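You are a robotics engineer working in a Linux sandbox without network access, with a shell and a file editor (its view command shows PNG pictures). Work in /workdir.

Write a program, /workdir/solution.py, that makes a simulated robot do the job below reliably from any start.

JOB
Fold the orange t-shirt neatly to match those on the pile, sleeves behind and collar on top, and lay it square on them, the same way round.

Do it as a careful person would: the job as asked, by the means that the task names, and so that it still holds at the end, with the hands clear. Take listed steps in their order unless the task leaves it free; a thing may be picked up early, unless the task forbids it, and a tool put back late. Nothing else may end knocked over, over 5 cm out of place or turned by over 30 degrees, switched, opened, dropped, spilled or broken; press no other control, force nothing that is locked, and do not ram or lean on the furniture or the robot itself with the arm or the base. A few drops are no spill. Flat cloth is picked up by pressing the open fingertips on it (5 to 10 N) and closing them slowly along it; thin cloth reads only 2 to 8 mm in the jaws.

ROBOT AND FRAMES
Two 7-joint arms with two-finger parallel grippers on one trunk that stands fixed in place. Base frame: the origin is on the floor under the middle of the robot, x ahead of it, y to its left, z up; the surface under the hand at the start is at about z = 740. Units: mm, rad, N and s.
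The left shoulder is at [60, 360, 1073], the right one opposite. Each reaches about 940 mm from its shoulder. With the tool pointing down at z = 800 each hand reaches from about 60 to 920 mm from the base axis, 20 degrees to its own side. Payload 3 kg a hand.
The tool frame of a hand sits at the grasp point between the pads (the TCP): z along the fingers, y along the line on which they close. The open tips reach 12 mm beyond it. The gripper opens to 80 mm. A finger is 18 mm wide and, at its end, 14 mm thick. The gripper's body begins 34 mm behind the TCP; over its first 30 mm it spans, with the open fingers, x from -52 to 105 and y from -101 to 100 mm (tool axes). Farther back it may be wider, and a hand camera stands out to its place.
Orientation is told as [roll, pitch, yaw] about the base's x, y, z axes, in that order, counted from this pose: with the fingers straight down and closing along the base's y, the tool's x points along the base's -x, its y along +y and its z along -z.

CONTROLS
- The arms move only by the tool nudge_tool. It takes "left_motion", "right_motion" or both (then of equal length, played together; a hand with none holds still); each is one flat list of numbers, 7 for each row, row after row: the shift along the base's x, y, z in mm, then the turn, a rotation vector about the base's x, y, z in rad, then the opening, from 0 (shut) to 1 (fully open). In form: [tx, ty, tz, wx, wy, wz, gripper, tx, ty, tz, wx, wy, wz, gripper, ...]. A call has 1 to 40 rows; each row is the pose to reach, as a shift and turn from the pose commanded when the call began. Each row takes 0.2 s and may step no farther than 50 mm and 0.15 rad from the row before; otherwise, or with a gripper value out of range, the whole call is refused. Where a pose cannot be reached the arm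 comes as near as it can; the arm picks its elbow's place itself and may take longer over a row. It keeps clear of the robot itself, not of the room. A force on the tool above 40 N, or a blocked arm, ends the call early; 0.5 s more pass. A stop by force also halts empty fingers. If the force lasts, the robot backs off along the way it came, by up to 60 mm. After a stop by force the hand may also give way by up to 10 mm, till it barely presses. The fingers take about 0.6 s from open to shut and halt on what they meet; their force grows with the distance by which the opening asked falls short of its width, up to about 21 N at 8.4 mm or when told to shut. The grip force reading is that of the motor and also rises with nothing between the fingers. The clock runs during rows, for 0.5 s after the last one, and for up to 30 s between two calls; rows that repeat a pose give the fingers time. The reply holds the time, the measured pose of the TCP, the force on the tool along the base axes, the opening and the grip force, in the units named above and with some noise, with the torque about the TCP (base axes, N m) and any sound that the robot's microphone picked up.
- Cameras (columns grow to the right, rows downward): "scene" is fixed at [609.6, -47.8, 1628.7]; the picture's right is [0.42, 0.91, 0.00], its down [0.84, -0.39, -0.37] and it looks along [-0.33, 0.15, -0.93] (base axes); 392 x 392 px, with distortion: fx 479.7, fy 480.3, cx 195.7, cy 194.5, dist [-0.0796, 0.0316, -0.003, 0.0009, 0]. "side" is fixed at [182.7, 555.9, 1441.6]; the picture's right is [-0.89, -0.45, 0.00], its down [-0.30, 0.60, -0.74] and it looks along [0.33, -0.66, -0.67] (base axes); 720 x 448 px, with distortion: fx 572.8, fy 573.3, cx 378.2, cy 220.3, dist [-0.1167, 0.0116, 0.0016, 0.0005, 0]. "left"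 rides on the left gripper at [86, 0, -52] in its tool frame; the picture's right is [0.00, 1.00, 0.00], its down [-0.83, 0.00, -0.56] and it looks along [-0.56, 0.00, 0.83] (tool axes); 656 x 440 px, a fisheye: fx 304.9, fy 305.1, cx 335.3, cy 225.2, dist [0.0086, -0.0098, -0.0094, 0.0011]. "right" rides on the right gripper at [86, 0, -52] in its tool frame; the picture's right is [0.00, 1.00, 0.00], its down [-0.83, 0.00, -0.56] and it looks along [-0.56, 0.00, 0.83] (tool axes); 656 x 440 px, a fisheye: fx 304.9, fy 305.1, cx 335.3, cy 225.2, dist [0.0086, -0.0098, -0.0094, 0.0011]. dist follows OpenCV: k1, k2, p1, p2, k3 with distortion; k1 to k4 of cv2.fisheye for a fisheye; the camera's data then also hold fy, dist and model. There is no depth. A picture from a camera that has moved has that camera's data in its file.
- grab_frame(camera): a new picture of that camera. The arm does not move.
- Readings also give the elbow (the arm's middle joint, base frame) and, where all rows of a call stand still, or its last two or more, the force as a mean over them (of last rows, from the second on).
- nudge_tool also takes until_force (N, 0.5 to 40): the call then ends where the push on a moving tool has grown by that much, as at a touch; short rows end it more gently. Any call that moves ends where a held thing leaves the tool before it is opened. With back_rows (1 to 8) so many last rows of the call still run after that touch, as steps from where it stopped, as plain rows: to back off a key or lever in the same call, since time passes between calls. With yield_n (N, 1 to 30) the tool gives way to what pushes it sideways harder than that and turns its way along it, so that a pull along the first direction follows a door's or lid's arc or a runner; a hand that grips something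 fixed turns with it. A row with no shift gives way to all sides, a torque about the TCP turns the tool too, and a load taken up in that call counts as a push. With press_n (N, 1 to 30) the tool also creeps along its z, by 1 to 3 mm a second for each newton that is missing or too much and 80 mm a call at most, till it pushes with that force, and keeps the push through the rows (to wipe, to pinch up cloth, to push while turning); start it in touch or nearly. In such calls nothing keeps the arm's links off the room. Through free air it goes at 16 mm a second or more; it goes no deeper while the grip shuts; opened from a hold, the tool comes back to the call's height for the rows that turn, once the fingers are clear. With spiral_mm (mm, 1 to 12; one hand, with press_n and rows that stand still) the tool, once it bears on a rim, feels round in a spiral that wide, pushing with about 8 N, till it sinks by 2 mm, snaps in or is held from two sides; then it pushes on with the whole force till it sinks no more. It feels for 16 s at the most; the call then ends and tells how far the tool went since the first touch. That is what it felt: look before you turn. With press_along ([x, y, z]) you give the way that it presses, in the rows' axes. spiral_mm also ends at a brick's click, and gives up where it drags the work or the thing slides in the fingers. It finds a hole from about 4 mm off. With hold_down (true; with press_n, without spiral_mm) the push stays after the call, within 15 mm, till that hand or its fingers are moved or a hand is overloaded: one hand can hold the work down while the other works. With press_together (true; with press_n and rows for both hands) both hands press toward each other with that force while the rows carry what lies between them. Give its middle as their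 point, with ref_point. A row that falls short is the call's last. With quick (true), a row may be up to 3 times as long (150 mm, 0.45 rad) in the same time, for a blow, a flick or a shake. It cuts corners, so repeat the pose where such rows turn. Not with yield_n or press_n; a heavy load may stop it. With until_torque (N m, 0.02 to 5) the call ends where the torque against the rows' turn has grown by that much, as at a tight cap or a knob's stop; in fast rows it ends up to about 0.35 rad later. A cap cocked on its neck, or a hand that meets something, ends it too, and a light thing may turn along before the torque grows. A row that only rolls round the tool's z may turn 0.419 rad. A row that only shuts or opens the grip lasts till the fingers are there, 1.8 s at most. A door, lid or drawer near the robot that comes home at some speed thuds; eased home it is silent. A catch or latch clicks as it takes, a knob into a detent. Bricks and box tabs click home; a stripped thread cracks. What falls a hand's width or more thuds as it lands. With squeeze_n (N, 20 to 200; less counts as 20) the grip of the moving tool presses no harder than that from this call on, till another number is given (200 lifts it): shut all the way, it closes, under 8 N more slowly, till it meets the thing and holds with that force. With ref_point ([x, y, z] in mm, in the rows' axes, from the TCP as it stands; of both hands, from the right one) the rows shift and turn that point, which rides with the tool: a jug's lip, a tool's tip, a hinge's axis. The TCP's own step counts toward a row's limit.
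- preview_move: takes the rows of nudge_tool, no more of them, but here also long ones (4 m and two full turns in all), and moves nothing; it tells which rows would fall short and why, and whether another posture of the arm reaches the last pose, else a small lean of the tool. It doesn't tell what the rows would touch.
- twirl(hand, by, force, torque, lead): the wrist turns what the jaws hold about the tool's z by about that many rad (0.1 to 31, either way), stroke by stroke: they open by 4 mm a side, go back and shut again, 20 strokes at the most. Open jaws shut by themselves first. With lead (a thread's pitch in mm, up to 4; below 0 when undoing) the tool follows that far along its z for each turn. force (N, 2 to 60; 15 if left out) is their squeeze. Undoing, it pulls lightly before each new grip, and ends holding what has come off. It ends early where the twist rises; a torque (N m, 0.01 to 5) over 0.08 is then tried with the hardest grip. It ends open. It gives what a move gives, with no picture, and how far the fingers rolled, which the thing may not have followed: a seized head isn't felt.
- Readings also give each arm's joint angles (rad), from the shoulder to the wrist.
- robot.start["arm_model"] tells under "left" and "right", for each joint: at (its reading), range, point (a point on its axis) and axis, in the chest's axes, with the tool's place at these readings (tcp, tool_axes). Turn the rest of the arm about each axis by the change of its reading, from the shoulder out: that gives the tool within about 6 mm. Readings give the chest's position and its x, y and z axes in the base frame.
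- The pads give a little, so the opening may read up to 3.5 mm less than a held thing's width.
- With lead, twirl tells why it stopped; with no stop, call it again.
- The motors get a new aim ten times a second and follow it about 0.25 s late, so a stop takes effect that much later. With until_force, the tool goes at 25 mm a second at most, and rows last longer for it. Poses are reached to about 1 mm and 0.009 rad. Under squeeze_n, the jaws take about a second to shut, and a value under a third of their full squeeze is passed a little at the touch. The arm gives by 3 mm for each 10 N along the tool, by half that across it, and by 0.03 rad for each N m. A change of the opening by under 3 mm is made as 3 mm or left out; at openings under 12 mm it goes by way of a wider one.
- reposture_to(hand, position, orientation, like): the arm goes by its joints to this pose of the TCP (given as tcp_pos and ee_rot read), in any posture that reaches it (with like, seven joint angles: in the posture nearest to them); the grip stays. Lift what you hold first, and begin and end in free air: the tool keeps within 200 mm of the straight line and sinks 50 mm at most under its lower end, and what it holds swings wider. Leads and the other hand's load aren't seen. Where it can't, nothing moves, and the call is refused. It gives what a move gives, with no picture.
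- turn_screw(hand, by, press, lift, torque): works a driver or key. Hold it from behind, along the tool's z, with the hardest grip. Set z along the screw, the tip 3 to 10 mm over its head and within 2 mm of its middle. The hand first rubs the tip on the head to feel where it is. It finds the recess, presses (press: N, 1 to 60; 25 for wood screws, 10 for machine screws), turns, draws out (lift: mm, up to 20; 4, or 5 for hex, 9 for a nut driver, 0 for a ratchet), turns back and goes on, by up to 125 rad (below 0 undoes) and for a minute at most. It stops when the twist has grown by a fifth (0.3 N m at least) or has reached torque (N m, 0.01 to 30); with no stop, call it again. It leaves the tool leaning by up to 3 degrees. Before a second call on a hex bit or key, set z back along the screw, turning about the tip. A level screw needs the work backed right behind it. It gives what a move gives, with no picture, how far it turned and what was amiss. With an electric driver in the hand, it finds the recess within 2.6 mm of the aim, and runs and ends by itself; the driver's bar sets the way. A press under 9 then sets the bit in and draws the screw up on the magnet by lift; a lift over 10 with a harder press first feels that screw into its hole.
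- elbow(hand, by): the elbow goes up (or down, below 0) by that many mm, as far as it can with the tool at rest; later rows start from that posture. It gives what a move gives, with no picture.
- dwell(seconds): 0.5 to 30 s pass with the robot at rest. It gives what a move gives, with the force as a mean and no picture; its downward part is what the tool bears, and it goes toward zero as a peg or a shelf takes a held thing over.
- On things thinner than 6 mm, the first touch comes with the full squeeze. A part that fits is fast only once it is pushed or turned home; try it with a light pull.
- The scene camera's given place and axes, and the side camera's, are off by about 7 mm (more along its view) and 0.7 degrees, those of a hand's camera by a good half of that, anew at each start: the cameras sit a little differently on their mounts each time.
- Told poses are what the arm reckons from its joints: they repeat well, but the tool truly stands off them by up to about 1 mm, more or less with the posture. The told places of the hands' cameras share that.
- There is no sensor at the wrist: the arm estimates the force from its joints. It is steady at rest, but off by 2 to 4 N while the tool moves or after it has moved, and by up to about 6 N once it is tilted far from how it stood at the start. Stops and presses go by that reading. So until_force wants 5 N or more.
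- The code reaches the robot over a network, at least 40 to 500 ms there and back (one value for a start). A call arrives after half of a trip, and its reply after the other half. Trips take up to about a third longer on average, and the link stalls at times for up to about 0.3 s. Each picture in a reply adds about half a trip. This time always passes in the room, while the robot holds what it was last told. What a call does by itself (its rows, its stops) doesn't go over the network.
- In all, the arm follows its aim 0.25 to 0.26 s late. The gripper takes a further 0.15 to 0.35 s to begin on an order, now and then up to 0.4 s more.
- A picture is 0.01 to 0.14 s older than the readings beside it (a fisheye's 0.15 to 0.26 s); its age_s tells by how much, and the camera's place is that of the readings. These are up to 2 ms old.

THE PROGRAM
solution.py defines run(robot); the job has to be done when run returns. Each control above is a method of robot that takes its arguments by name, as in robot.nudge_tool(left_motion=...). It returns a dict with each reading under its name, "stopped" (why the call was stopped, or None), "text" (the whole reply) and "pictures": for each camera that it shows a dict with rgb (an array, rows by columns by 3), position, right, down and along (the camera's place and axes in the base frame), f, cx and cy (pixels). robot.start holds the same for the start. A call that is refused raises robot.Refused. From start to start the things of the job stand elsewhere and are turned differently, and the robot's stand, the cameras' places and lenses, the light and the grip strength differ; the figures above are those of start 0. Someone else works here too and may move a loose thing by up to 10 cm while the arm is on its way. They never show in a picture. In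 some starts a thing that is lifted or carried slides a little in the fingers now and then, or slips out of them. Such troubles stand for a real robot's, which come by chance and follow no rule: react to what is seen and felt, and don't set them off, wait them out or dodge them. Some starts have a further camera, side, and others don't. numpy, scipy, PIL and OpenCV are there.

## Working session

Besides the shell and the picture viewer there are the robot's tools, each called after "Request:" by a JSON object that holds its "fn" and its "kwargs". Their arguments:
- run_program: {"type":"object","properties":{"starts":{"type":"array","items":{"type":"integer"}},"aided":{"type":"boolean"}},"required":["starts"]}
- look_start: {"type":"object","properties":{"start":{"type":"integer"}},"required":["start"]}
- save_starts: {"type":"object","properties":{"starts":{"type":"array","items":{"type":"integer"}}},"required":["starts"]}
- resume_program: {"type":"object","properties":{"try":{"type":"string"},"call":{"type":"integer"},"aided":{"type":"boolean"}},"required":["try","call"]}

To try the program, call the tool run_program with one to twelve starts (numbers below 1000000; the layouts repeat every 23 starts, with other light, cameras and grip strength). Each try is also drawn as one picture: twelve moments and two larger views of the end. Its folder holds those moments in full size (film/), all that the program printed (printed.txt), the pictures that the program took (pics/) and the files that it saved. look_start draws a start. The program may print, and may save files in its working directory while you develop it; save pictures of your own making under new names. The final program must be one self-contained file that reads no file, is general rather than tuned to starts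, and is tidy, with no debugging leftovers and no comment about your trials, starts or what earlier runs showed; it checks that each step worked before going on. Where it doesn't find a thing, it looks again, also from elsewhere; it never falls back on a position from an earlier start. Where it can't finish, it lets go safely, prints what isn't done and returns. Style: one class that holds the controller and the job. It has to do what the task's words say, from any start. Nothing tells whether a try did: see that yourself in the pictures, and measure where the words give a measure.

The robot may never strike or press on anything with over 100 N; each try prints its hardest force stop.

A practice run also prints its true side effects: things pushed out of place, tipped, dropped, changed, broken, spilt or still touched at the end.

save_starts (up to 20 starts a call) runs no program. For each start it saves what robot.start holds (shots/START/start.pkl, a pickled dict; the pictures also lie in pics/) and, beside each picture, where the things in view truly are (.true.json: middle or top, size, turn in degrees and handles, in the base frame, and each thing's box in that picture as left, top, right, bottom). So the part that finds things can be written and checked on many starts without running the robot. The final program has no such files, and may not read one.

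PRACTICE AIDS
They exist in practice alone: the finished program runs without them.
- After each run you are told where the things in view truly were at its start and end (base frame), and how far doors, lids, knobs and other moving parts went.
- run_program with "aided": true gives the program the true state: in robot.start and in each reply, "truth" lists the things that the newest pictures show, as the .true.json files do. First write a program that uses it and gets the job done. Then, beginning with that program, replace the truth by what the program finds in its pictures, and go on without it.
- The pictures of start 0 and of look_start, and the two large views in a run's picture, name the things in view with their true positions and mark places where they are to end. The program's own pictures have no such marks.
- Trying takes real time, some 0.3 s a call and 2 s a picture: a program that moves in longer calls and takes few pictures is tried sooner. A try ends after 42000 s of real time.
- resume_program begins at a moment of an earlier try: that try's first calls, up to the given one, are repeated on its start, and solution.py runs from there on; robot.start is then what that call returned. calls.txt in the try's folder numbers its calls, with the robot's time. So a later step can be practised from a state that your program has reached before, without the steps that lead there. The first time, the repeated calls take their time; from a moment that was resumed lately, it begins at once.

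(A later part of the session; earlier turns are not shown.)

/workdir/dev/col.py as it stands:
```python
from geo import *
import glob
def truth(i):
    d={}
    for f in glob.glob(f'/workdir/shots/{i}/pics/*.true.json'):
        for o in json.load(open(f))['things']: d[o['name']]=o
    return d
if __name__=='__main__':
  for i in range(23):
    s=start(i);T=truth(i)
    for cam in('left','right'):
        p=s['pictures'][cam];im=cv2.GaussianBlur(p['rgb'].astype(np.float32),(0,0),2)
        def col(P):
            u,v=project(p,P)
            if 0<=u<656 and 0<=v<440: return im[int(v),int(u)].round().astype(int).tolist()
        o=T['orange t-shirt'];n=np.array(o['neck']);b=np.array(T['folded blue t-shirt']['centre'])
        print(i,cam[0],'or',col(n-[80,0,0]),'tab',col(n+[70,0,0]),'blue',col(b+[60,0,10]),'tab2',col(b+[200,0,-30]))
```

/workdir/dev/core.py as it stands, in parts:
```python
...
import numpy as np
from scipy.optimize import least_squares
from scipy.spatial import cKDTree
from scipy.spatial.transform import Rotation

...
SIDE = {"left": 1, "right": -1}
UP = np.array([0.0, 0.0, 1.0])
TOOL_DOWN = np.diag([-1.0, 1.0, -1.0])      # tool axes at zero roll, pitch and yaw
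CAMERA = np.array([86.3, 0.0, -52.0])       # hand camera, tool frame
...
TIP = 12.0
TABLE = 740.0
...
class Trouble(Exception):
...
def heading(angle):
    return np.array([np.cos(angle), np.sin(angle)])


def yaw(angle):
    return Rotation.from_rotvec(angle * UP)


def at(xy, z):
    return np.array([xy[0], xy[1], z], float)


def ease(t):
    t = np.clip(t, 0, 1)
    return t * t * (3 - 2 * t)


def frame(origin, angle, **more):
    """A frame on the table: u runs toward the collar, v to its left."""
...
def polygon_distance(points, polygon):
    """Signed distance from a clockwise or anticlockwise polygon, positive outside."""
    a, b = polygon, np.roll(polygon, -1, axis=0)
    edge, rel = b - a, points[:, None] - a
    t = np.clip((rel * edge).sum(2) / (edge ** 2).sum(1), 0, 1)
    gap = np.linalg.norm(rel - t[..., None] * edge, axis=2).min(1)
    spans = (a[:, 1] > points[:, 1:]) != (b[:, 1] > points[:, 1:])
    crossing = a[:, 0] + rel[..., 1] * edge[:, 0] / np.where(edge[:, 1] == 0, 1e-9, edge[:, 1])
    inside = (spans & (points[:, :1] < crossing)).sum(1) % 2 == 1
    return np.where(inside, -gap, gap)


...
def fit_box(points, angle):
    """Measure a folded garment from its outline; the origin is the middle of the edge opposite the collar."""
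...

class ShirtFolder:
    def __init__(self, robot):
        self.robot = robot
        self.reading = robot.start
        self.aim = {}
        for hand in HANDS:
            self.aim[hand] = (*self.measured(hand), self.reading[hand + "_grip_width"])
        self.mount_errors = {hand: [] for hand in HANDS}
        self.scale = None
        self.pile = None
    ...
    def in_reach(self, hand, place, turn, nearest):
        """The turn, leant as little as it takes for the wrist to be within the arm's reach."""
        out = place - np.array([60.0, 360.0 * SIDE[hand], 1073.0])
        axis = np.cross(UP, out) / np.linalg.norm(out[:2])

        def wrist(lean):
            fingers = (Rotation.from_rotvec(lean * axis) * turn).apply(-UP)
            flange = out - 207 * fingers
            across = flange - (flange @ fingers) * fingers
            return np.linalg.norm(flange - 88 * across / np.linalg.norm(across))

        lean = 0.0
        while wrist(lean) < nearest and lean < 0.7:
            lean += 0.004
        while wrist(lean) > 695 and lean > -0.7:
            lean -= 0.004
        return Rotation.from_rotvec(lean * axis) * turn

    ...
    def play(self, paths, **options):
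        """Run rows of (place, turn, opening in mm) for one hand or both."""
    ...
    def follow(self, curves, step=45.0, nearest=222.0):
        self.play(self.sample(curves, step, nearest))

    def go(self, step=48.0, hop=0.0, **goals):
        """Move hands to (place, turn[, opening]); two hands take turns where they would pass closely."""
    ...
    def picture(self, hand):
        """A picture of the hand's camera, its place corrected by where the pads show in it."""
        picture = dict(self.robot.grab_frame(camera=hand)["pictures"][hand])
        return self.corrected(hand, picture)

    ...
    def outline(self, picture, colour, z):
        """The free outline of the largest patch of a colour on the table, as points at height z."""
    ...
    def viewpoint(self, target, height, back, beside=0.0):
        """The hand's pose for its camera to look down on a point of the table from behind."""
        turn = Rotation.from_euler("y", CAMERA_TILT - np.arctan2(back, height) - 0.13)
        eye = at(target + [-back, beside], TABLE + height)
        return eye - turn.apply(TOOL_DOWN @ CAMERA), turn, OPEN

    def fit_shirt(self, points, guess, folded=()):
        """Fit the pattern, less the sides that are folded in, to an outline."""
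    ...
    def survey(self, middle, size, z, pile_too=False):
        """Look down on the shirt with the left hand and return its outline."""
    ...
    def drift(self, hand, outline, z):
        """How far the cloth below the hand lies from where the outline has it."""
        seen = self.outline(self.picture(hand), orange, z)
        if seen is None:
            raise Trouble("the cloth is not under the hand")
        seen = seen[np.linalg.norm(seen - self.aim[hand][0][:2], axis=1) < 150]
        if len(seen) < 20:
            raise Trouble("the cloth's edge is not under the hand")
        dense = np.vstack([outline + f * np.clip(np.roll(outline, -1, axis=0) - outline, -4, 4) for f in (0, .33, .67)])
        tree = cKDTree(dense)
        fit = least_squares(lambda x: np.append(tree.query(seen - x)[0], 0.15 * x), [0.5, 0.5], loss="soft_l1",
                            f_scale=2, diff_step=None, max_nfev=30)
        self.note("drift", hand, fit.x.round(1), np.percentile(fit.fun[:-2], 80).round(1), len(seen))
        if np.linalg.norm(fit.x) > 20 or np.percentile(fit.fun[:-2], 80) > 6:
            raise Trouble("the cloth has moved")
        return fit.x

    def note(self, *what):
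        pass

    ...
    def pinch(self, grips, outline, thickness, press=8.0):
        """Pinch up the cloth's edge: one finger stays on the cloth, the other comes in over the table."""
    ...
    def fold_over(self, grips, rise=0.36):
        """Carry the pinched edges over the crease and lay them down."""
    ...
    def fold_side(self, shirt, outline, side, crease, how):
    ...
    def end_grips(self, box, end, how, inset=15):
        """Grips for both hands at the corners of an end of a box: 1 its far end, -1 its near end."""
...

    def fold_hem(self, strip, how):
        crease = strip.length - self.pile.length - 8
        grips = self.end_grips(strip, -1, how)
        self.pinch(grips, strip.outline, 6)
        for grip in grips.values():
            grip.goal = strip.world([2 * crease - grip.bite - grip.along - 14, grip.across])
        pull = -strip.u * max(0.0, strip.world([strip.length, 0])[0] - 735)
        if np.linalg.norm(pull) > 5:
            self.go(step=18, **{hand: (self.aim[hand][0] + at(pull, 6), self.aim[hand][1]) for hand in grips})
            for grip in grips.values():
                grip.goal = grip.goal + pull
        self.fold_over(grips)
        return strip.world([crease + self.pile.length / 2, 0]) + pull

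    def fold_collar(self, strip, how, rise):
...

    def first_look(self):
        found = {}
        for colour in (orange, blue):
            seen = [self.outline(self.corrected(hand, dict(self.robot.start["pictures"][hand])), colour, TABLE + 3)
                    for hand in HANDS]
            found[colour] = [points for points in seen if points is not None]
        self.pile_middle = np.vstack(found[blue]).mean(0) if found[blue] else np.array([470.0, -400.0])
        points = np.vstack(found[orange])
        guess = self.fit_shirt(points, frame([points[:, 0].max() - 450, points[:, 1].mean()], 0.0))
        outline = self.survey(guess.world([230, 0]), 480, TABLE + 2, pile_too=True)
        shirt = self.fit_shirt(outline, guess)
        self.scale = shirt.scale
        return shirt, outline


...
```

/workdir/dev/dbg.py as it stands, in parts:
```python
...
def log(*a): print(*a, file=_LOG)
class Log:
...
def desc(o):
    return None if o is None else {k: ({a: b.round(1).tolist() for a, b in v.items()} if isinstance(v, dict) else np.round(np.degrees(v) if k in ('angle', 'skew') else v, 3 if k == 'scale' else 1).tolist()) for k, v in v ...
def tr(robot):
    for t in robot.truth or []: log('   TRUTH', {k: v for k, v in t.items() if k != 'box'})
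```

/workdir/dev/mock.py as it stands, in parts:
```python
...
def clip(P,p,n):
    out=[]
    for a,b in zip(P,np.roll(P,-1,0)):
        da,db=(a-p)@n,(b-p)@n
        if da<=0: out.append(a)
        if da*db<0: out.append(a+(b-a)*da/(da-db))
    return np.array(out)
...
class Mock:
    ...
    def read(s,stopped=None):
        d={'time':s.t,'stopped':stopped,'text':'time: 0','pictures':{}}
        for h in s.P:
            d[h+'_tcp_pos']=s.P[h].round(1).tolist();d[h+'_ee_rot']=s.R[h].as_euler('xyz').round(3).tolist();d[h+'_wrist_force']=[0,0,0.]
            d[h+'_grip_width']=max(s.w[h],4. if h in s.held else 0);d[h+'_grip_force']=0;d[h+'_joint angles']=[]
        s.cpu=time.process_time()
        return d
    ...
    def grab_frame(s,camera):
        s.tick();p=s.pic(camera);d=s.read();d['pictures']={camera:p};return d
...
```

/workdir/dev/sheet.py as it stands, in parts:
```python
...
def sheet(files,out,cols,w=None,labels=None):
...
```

View /tmp/a.png

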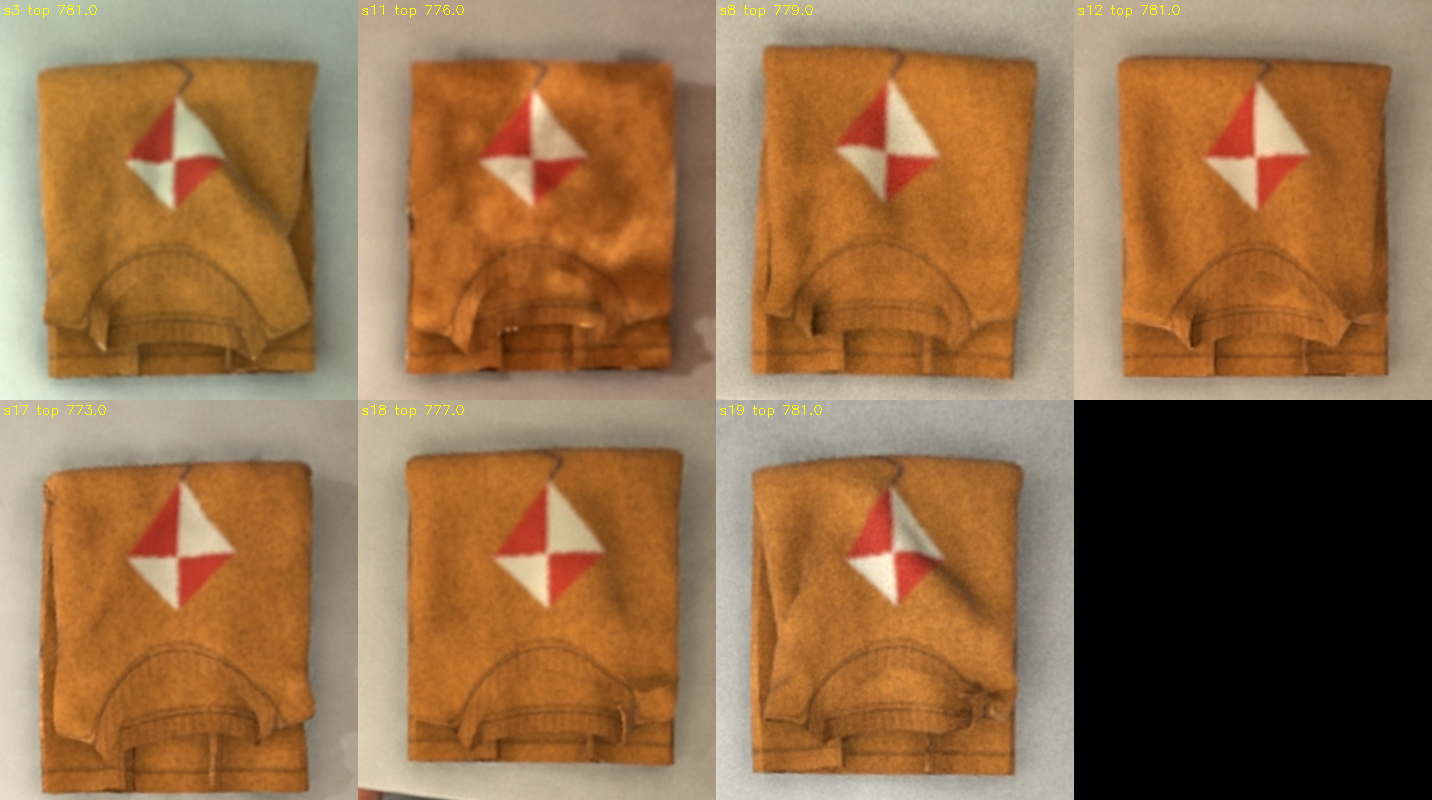

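View /tmp/b.png

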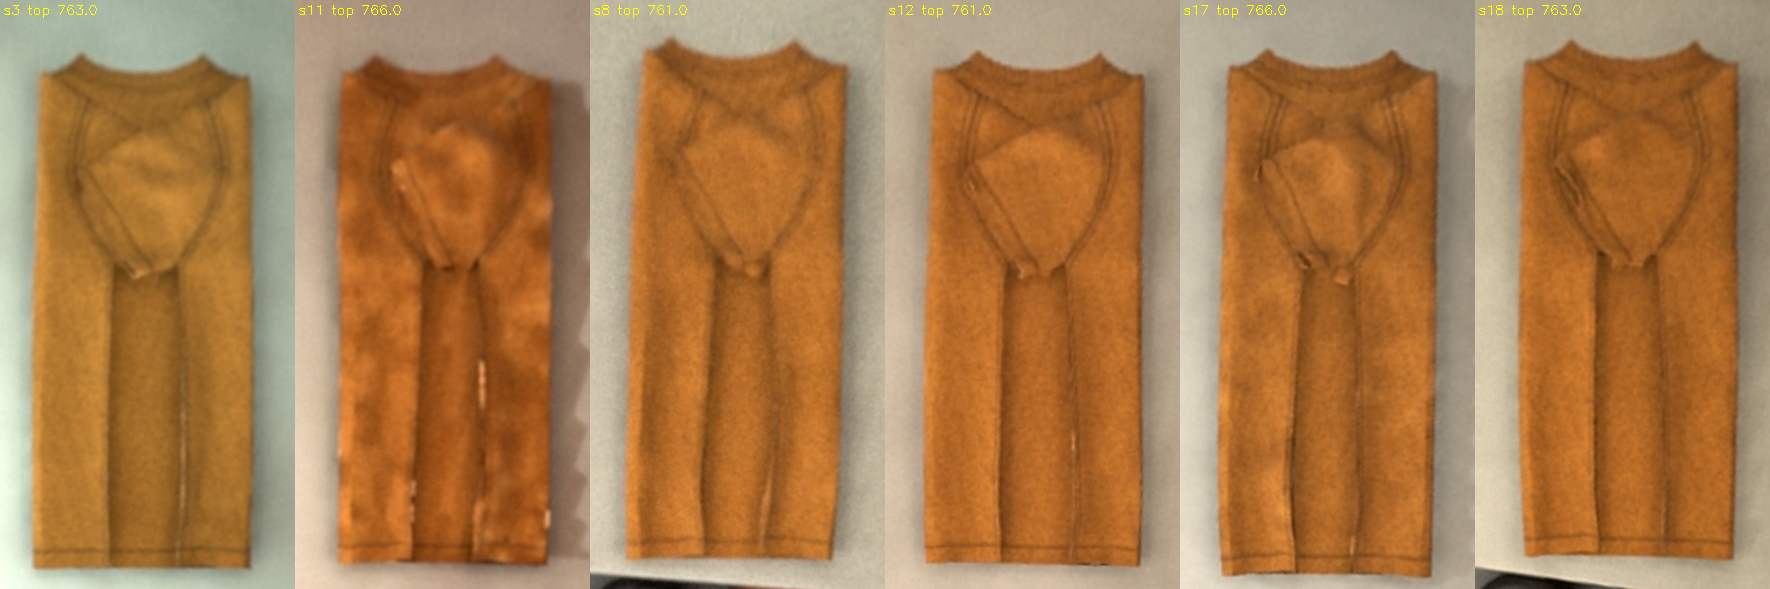

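```bash
cd /workdir; cp dev/core.py dev/core_r2.py; python3 - <<'E'
s=open('dev/core.py').read()
s=s.replace("from scipy.optimize import least_squares\nfrom scipy.spatial import cKDTree\n","from scipy.optimize import least_squares, linprog\n")
a=s.index("        seen = seen[np.linalg.norm(seen - self.aim[hand][0][:2], axis=1) < 150]");b=s.index("    def note(self")
s=s[:a]+'''        known = outline[::3]
        seen = seen[np.linalg.norm(seen - self.aim[hand][0][:2], axis=1) < 150][::2]
        seen = seen[polygon_distance(seen, known) > -20]    # deeper in lies the print
        if len(seen) < 10:
            raise Trouble("the cloth's edge is not under the hand")
        fit = least_squares(lambda x: np.append(polygon_distance(seen - x, known), 0.15 * x), [0.5, 0.5],
                            loss="soft_l1", f_scale=2, max_nfev=30)
        misfit = np.percentile(np.abs(fit.fun[:-2]), 70)
        self.note("drift", hand, fit.x.round(1), misfit.round(1), len(seen))
        if np.linalg.norm(fit.x) > 20 or misfit > 9:
            raise Trouble("the cloth has moved")
        return fit.x

'''+s[b:]
s=s.replace("t = np.clip((rel * edge).sum(2) / (edge ** 2).sum(1), 0, 1)","t = np.clip((rel * edge).sum(2) / ((edge ** 2).sum(1) + 1e-9), 0, 1)")
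a=s.index("    def fold_hem(self");b=s.index("    def first_look(self")
s=s[:a]+'''    def fold_collar(self, strip, how, rise, land):
        grips = self.end_grips(strip, 1, how)
        self.pinch(grips, strip.outline, 6)
        push = strip.u * np.clip(385 - strip.origin[0], 5, max(5, 825 - strip.world([strip.length, 0])[0]))
        self.go(step=18, **{hand: (self.aim[hand][0] + at(push, 6), self.aim[hand][1]) for hand in grips})
        for grip in grips.values():
            grip.goal = strip.world([land, grip.across]) + push
        self.fold_over(grips, rise)
        return strip.world([100, 0]) + push

    def tow(self, bundle, how, slant, low, high, trail, drop):
        """Pull the bundle by its fold round behind the pile and up onto it."""
        pile = self.pile
        first, last = bundle.angle - np.pi + slant, pile.angle - np.pi + slant
        edge = bundle.origin
        if slant:
            edge = bundle.world([0, -bundle.width / 2 + bundle.taper / 4])
            edge = edge + heading(first) * np.sort((bundle.outline - edge) @ heading(first))[-2]
        grip = SimpleNamespace(edge=edge, outward=heading(first), yaw=first + np.pi / 2, splay=yaw(0), **how)
        self.pinch({"right": grip}, bundle.outline, 12)
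        self.go(step=22, right=(self.aim["right"][0] + (low - 6) * UP + at(0.3 * low * -heading(first), 0), yaw(grip.yaw)))
        start = self.aim["right"][0]
        end = pile.world(bundle.local(edge) + [(pile.length - bundle.length) / 2, 0]) - 0.45 * grip.bite * heading(last)
        track = tow_track(start[:2], first, end, last, trail, max(820, pile.world([pile.length, 0])[0] + 210))
        local = pile.local(track[:, :2])
        away = np.linalg.norm(np.maximum(np.abs(local - [pile.length / 2, 0]) - [pile.length / 2, pile.width / 2], 0), axis=1)
        left = np.append(np.cumsum(np.linalg.norm(np.diff(track[:, :2], axis=0), axis=1)[::-1])[::-1], 0)
        top = self.pile_top + TIP
        z = np.minimum(start[2] + (top + high - start[2]) * ease((200 - np.minimum.accumulate(away)) / 120),
                       top + drop + np.sqrt(left * 70))
        poses = np.column_stack([track[:, :2], z, track[:, 2]])
        cut = np.argmax(left < 110)
        self.run_poses(poses[:cut + 1])
        self.after_tow()
        self.run_poses(poses[cut:], 182)
        return heading(last)

    def after_tow(self):
        pass

    def run_poses(self, poses, nearest=222):
        run = np.append(0, np.cumsum(np.linalg.norm(np.diff(poses * [1, 1, 1, 100], axis=0), axis=1) + 1e-6))

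        def curve(t):
            pose = [np.interp(t * run[-1], run, column) for column in poses.T]
            return np.array(pose[:3]), yaw(pose[3] + np.pi / 2), 0.0

        self.follow({"right": curve}, step=26, nearest=nearest)

    def release(self, onward, opening):
        start, turn, _ = self.aim["right"]
        shift = at(onward * (opening / 2 - 3), 0)
        self.play({"right": [(start + shift * k / 4, turn, opening) for k in (0, 1, 3, 4)]})
        self.follow({"right": lambda t: (start + shift + at(onward * 15 * t, 80 * t), turn, opening)}, step=30, nearest=0)

'''+s[b:]
s=s.replace('''class ShirtFolder:
''','''def tow_track(start, first, end, last, trail, farthest):
    """The hand's way, rows of (x, y, heading), that brings a trailing bundle from one pose to another.

    The bundle swivels about a point that trails the hand and can only advance toward it. The heading turns
    in even steps; the advance at each is chosen for a long straight finish within the right arm's reach.
    """
    angles = np.linspace(first, last, 25)
    ways, count = heading(angles), len(angles)
    pivot = start - trail * ways[:, 0]
    limits, bounds = [], []
    for k in range(count):
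        travel = ways * (np.arange(count) <= k)
        place = pivot + trail * ways[:, k]
        for bearing in heading(np.radians(np.arange(-20, 51, 10))).T:
            limits.append(np.append(bearing @ travel, -1))
            bounds.append(bearing @ (SHOULDER["right"][:2] - place))
        limits.append(np.append(travel[0], 0))
        bounds.append(farthest - place[0])
    cost = np.concatenate([np.full(count - 1, 0.1), [-1, 0.4]])
    plan = linprog(cost, limits, bounds, np.column_stack([ways, [0, 0]]), end - trail * ways[:, -1] - pivot,
                   [(4, None)] * (count - 1) + [(0, 290), (760, 870)])
    if not plan.success:
        raise Trouble("no way to the pile within reach")
    track = []
    for angle, way, advance in zip(angles, ways.T, plan.x):
        track += [[*(pivot + (trail + s) * way), angle] for s in np.linspace(0, advance, 2 + int(advance // 8))[1:]]
        pivot = pivot + advance * way
    return np.array([[*start, first]] + track)


class ShirtFolder:
''')
s=s.replace('UP = np.array([0.0, 0.0, 1.0])\n','SHOULDER = {"left": np.array([60.0, 360.0, 1073.0]), "right": np.array([60.0, -360.0, 1073.0])}\nUP = np.array([0.0, 0.0, 1.0])\n')
s=s.replace("out = place - np.array([60.0, 360.0 * SIDE[hand], 1073.0])","out = place - SHOULDER[hand]")
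open('dev/core.py','w').write(s)
E
cat > /tmp/t.py <<'E'
import sys; sys.path.insert(0,'/workdir/dev')
from col import *; from core import *; from sheet import sheet
ims=[]
for i in range(23):
    T=truth(i);o=T['orange t-shirt'];c=np.array(o['own_corners'])[:,:2];O=(c[0]+c[1])/2;ax=np.array(o['neck'][:2])-O;a=np.arctan2(ax[1],ax[0])
    b=T['folded blue t-shirt'];pa=np.radians(b['yaw']+90);pile=frame(b['centre'][:2]-107*heading(pa),pa)
    B=frame(O+heading(a)*(385-O[0]+200),a+np.pi)
    out=[]
    for sl,tr_ in((0,150),(np.radians(40),165)):
        e=np.array([0,-88. if sl else 0]);f=a+sl;l=pa-np.pi+sl
        try: t=tow_track(B.world(e)-45*heading(f),f,pile.world(e)-20*heading(l),l,tr_,max(820,pile.world([214,0])[0]+210))
        except Trouble: out.append(None);continue
        k=t[:,2]==t[-1,2];out.append((round(np.linalg.norm(t[k][0,:2]-t[-1,:2])),round(np.linalg.norm(t[:,:2]-[60,-360],axis=1).max()),round(t[:,0].max()),round(np.linalg.norm(np.diff(t[:,:2],axis=0),axis=1).sum())))
        if i in(0,8,12,18,22,17):
            im=np.zeros((300,330,3),np.uint8);px=lambda p:np.column_stack([(450-p[:,1])*.3,(1100-p[:,0])*.3]).round().astype(np.int32)
            box=np.array([[0,-90],[214,-90],[214,90],[0,90]])
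            cv2.polylines(im,[px(pile.world(box))],True,(255,100,0));cv2.polylines(im,[px(t)],False,(255,255,255))
            for r in t[np.linspace(0,len(t)-1,7).astype(int)]:
                F=frame(r[:2],r[2]+np.pi-sl);cv2.polylines(im,[px(F.world(box-e-20*heading(sl)))],True,(0,140,255))
            ims.append(im)
    print(i,out)
sheet(ims,'/tmp/a.png',4)
E
python3 /tmp/t.py
```

```text
0 [(241, 773, 820, 1147), (282, 758, 762, 917)]
1 [(190, 833, 885, 1309), (269, 866, 885, 1283)]
2 [(274, 767, 820, 1338), (282, 756, 797, 1064)]
3 [(192, 787, 826, 1361), (243, 770, 826, 1282)]
4 [(210, 795, 820, 1414), (227, 763, 820, 1289)]
5 [(214, 810, 861, 1202), (282, 763, 798, 980)]
6 [(282, 762, 820, 1214), (282, 733, 720, 951)]
7 [(203, 777, 833, 1138), (282, 762, 786, 947)]
8 [(210, 851, 908, 1213), (282, 781, 834, 1065)]
9 [(193, 831, 876, 1347), (276, 838, 876, 1333)]
10 [(254, 775, 820, 1342), (282, 763, 814, 1132)]
11 [(282, 762, 820, 1262), (282, 717, 762, 1024)]
12 [(282, 762, 810, 1485), (282, 762, 820, 1282)]
13 [(266, 818, 820, 1526), (267, 771, 820, 1351)]
14 [(282, 774, 820, 1328), (282, 730, 785, 1032)]
15 [(196, 791, 829, 1360), (234, 785, 829, 1246)]
16 [(282, 762, 820, 1102), (282, 687, 672, 842)]
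17 [(282, 761, 820, 1172), (282, 657, 699, 926)]
18 [(193, 873, 922, 1388), (269, 870, 922, 1318)]
19 [(224, 784, 830, 1132), (282, 748, 767, 891)]
20 [(282, 763, 820, 1241), (282, 725, 763, 1003)]
21 [(265, 763, 820, 1288), (282, 762, 800, 1031)]
22 [(193, 833, 882, 1404), (238, 835, 882, 1277)]
```

View /tmp/a.png

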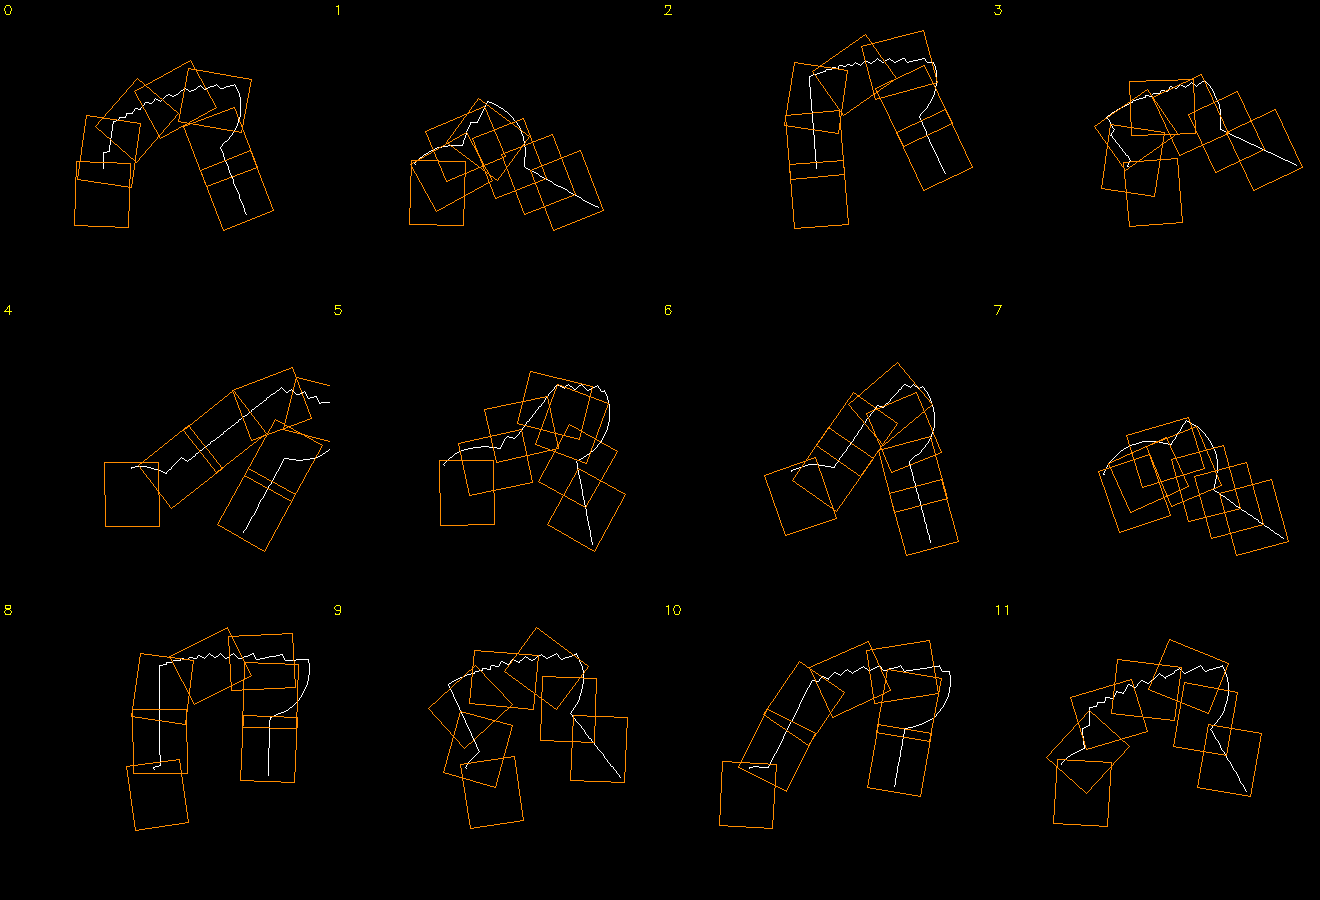

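```bash
cd /workdir; python3 - <<'E'
s=open('dev/core.py').read()
s=s.replace('''    track = []
    for angle, way, advance in zip(angles, ways.T, plan.x):
        track += [[*(pivot + (trail + s) * way), angle] for s in np.linspace(0, advance, 2 + int(advance // 8))[1:]]
        pivot = pivot + advance * way
    return np.array([[*start, first]] + track)
''','''    pivots = np.repeat(pivot + np.cumsum(np.vstack([[0, 0], (ways * plan.x[:-1]).T]), axis=0), 2, axis=0)[1:-1]
    knots = np.column_stack([pivots + trail * np.repeat(ways.T, 2, axis=0), np.repeat(angles, 2)])
    run = np.append(0, np.cumsum(np.linalg.norm(np.diff(knots[:, :2], axis=0), axis=1) + 1e-6))
    steps = np.arange(-40, run[-1] + 45, 5)
    return np.column_stack([gaussian_filter1d(np.interp(steps, run, column), 3, mode="nearest") for column in knots.T])
''')
s=s.replace("from scipy.optimize import","from scipy.ndimage import gaussian_filter1d\nfrom scipy.optimize import")
s=s.replace('''        limits.append(np.append(travel[0], 0))
        bounds.append(farthest - place[0])
''','''        limits += [np.append(travel[0], 0), np.append(-travel[1], 0)]
        bounds += [farthest - place[0], 640 + place[1]]
''')
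s=s.replace("yaw=first + np.pi / 2, splay=yaw(0), **how)\n        self.pinch({\"right\": grip}, bundle.outline, 12)","yaw=first + np.pi / 2, splay=yaw(0), **how)\n        self.pinch({\"right\": grip}, bundle.outline, 14)")
open('dev/core.py','w').write(s)
E
cat > dev/e6.py <<'E'

class Job(ShirtFolder):
    def note(s, *w): log('  ', *w)
    def after_pinch(s, grips):
        if s.snap:
            for h in grips: s.robot.grab_frame(camera=h)
    def after_tow(s):
        s.go(left=(at([s.pile_middle[0] + 20, max(s.pile_middle[1] + 400, -20)], 1030), yaw(-np.pi / 2) * Rotation.from_euler('y', -0.3)))
        for c in ('left', 'right'): s.robot.grab_frame(camera=c)
        tr(s.robot)

def run(robot):
    try: run2(Log(robot))
    except Exception as e:
        log(_tb.format_exc()); print('FAILED', repr(e)[:150])

def run2(robot):
    j = Job(robot); j.snap = False
    K = {484.0: 0, 537.0: 1, 551.5: 3, 512.6: 11, 612.0: 8, 580.5: 12, 657.6: 17, 509.3: 18, 563.0: 19, 418.4: 22, 543.8: 6, 506.3: 21}
    S = K[min(K, key=lambda k: abs(k - robot.start['left_tcp_pos'][0]))]; V = list(K.values()).index(S)
    d = np.radians
    def H(span, bite, roll, **k): return dict(span=span, bite=bite, roll=float(d(roll)), **k)
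    A = H(34, 26, 4, lean=d(6))
    shirt, outline = j.first_look(); log(desc(shirt), desc(j.pile), j.mount_errors); tr(robot)
    w = j.pile.width + 6
    j.fold_side(shirt, outline, 1, [w / 2, w / 2], A)
    outline = j.survey(shirt.world([225, -30]), 480, TABLE + 5)
    shirt = j.fit_shirt(outline, shirt, (1,)); log(desc(shirt)); tr(robot)
    j.fold_side(shirt, outline, -1, (w - shirt.creases[1] + w / 2) / 2, A)
    strip = fit_box(j.survey(shirt.world([225, 0]), 460, TABLE + 6), shirt.angle); log(desc(strip)); tr(robot)
    rise, land = [0.22, 0.26, 0.19][V % 3], [0, -10][V % 2]; log('collar', rise, land)
    mid = j.fold_collar(strip, H(36, 28, 8, lean=d([10, 25][V // 6]), landing=18), rise, land)
    j.snap = True
    bundle = fit_box(j.survey(mid, 260, TABLE + 10, pile_too=True), strip.angle + np.pi); log(desc(bundle), desc(j.pile)); tr(robot)
    j.go(left=(at([480, bundle.origin[1] + 420], 1000), yaw(d(-90)) * Rotation.from_euler('y', -0.4)))
    C = d(41)
    span, slant, low, high, trail, drop = {0: (50, C, 40, 30, 170, 14), 1: (50, C, 60, 45, 160, 25), 3: (42, C, 40, 30, 175, 14), 8: (58, C, 30, 20, 170, 14),
        12: (50, C, 70, 60, 155, 14), 18: (42, C, 60, 45, 160, 14), 22: (58, C, 40, 45, 160, 25), 19: (50, C, 20, 30, 175, 8),
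        11: (62, 0, 40, 68, 140, 25), 17: (78, 0, 40, 68, 140, 25), 6: (62, 0, 110, 68, 125, 14), 21: (78, 0, 60, 55, 135, 14)}[S]
    onward = j.tow(bundle, H(span, span - 8, 400 / span), slant, low, high, trail, drop)
    for c in ('left', 'right'): robot.grab_frame(camera=c)
    tr(robot)
    j.release(onward, span - 6)
    j.go(right=j.viewpoint(j.pile_middle, 380, 50), hop=30)
    p = j.picture('right'); robot.grab_frame(camera='left'); tr(robot)
    done = fit_box(j.outline(p, orange, j.pile_top + 12), j.pile.angle); log(desc(done), j.pile.local(done.origin))
E
cat dev/core.py dev/dbg.py dev/e6.py > solution.py; cd /tmp && python3 /workdir/dev/mock.py 0 1 3 11 8 12 17 18 19 22 6 21 | cut -c1-250; tail -22 log.txt | cut -c1-200
```

```text
== start 0 time 106.7 cpu 2.2 calls 65 [462, 271, 313, 316, 314, 325, 301, 233, 282, 308, 308, 307, 319, 294, 238, 165, 166, 168, 168, 168, 168, 168, 187, 515, 334, 335, 335, 353, 371, 425, 447, 527, 550, 400]
== start 1 time 112.5 cpu 3.0 calls 66 [472, 288, 310, 310, 306, 316, 291, 248, 281, 312, 313, 310, 322, 297, 213, 183, 179, 179, 179, 179, 179, 179, 193, 488, 339, 337, 337, 356, 374, 784, 415, 432, 495, 514, 399]
== start 3 time 110.8 cpu 2.1 calls 66 [393, 291, 306, 306, 304, 315, 291, 249, 280, 313, 317, 314, 325, 300, 216, 170, 164, 164, 164, 164, 164, 164, 180, 501, 335, 333, 333, 351, 360, 816, 438, 452, 508, 522, 423]
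== start 11 time 111.3 cpu 1.6 calls 66 [455, 287, 309, 309, 308, 321, 297, 252, 281, 314, 316, 315, 325, 301, 216, 168, 165, 165, 165, 165, 165, 165, 179, 483, 423, 424, 424, 430, 449, 835, 400, 401, 419, 429, 400]
== start 8 time 107.7 cpu 1.4 calls 65 [452, 305, 309, 311, 310, 322, 298, 244, 278, 308, 310, 309, 319, 295, 225, 168, 169, 169, 169, 169, 169, 169, 184, 476, 338, 338, 339, 358, 359, 463, 484, 563, 590, 443]
== start 12 time 111.2 cpu 1.5 calls 66 [480, 277, 305, 305, 303, 315, 290, 233, 282, 315, 320, 317, 327, 303, 239, 177, 169, 169, 169, 169, 169, 169, 184, 482, 330, 327, 327, 345, 369, 806, 404, 412, 452, 465, 400]
== start 17 time 110.9 cpu 1.6 calls 66 [485, 311, 312, 312, 309, 319, 295, 270, 276, 311, 311, 308, 320, 295, 182, 172, 171, 171, 171, 171, 171, 171, 181, 498, 431, 430, 430, 443, 461, 824, 404, 411, 444, 463, 410]
== start 18 time 112.2 cpu 1.7 calls 66 [430, 269, 310, 310, 308, 321, 297, 251, 281, 313, 315, 314, 324, 299, 217, 172, 170, 170, 170, 170, 170, 170, 183, 464, 333, 332, 332, 349, 366, 760, 442, 457, 523, 539, 423]
== start 19 time 106.9 cpu 1.4 calls 65 [465, 280, 312, 315, 314, 325, 301, 251, 279, 310, 310, 309, 320, 296, 219, 168, 167, 167, 167, 167, 167, 167, 183, 519, 333, 332, 332, 351, 365, 437, 462, 544, 568, 407]
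== start 22 time 114.4 cpu 1.7 calls 66 [509, 304, 308, 308, 307, 319, 295, 226, 280, 311, 313, 311, 322, 297, 245, 166, 165, 165, 165, 165, 165, 165, 185, 579, 337, 337, 337, 354, 369, 879, 411, 426, 483, 503, 400]
== start 6 time 110.6 cpu 1.5 calls 66 [498, 288, 311, 311, 310, 321, 297, 234, 282, 312, 313, 311, 322, 298, 238, 168, 166, 166, 166, 166, 166, 166, 185, 534, 422, 422, 420, 420, 437, 853, 396, 402, 432, 446, 400]
== start 21 time 110.5 cpu 1.6 calls 66 [448, 272, 308, 308, 305, 316, 292, 234, 283, 314, 317, 314, 324, 300, 237, 180, 176, 176, 176, 176, 176, 176, 190, 468, 420, 420, 420, 421, 437, 818, 399, 400, 416, 429, 400]
#47 t=75.9 real=1 rows=15  | l [480.0, 454.5, 1000.0] r[0, -23, -90] Fz0.0 w79.9 g0 j[]
#48 t=79.3 real=1 rows=14  | r [497.9, 34.5, 807.0] r[5, 0, 90] Fz0.0 w77.9 g0 j[]
#49 grab_frame {'camera': 'right'}
   drift right [ 1.7 -0.6] 1.2 260
#50 t=80.5 real=2 rows=2  | r [499.6, 33.9, 769.0] r[5, 0, 90] Fz0.0 w77.9 g0 j[]
#51 t=86.3 real=2 rows=26  | r [462.7, 33.9, 772.3] r[5, 0, 90] Fz0.0 w4.0 g0 j[]
#52 grab_frame {'camera': 'right'}
#53 t=87.6 real=2 rows=3  | r [444.7, 33.8, 826.3] r[0, 0, 90] Fz0.0 w4.0 g0 j[]
#54 t=96.2 real=2 rows=40  | r [662.3, -419.9, 843.2] r[0, 0, -59] Fz0.0 w4.0 g0 j[]
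#55 t=99.0 real=2 rows=11  | r [447.5, -366.0, 849.0] r[0, 0, -88] Fz0.0 w4.0 g0 j[]
#56 t=101.8 real=2 rows=11  | l [446.0, 33.3, 1030.0] r[0, -17, -90] Fz0.0 w79.9 g0 j[]
#57 grab_frame {'camera': 'left'}
#58 grab_frame {'camera': 'right'}
#59 t=103.8 real=2 rows=6  | r [340.0, -369.6, 808.0] r[0, 0, -88] Fz0.0 w4.0 g0 j[]
#60 grab_frame {'camera': 'left'}
#61 grab_frame {'camera': 'right'}
#62 t=105.4 real=2 rows=4  | r [307.0, -370.8, 808.0] r[0, 0, -88] Fz0.0 w71.9 g0 j[]
#63 t=106.6 real=2 rows=3  | r [292.0, -371.3, 888.0] r[0, 0, -88] Fz0.0 w71.9 g0 j[]
#64 t=110.3 real=2 rows=15  | r [440.4, -366.7, 1042.5] r[0, 19, 0] Fz0.0 w79.9 g0 j[]
#65 grab_frame {'camera': 'right'}
#66 grab_frame {'camera': 'left'}
{'origin': [243.1, -373.3], 'angle': 2.2, 'length': 232.7, 'width': 199.4, 'taper': -3.8, 'skew': -0.1, 'collar': -1.5, 'jut': 0.9} [-68.25980105  -0.40535724]
```

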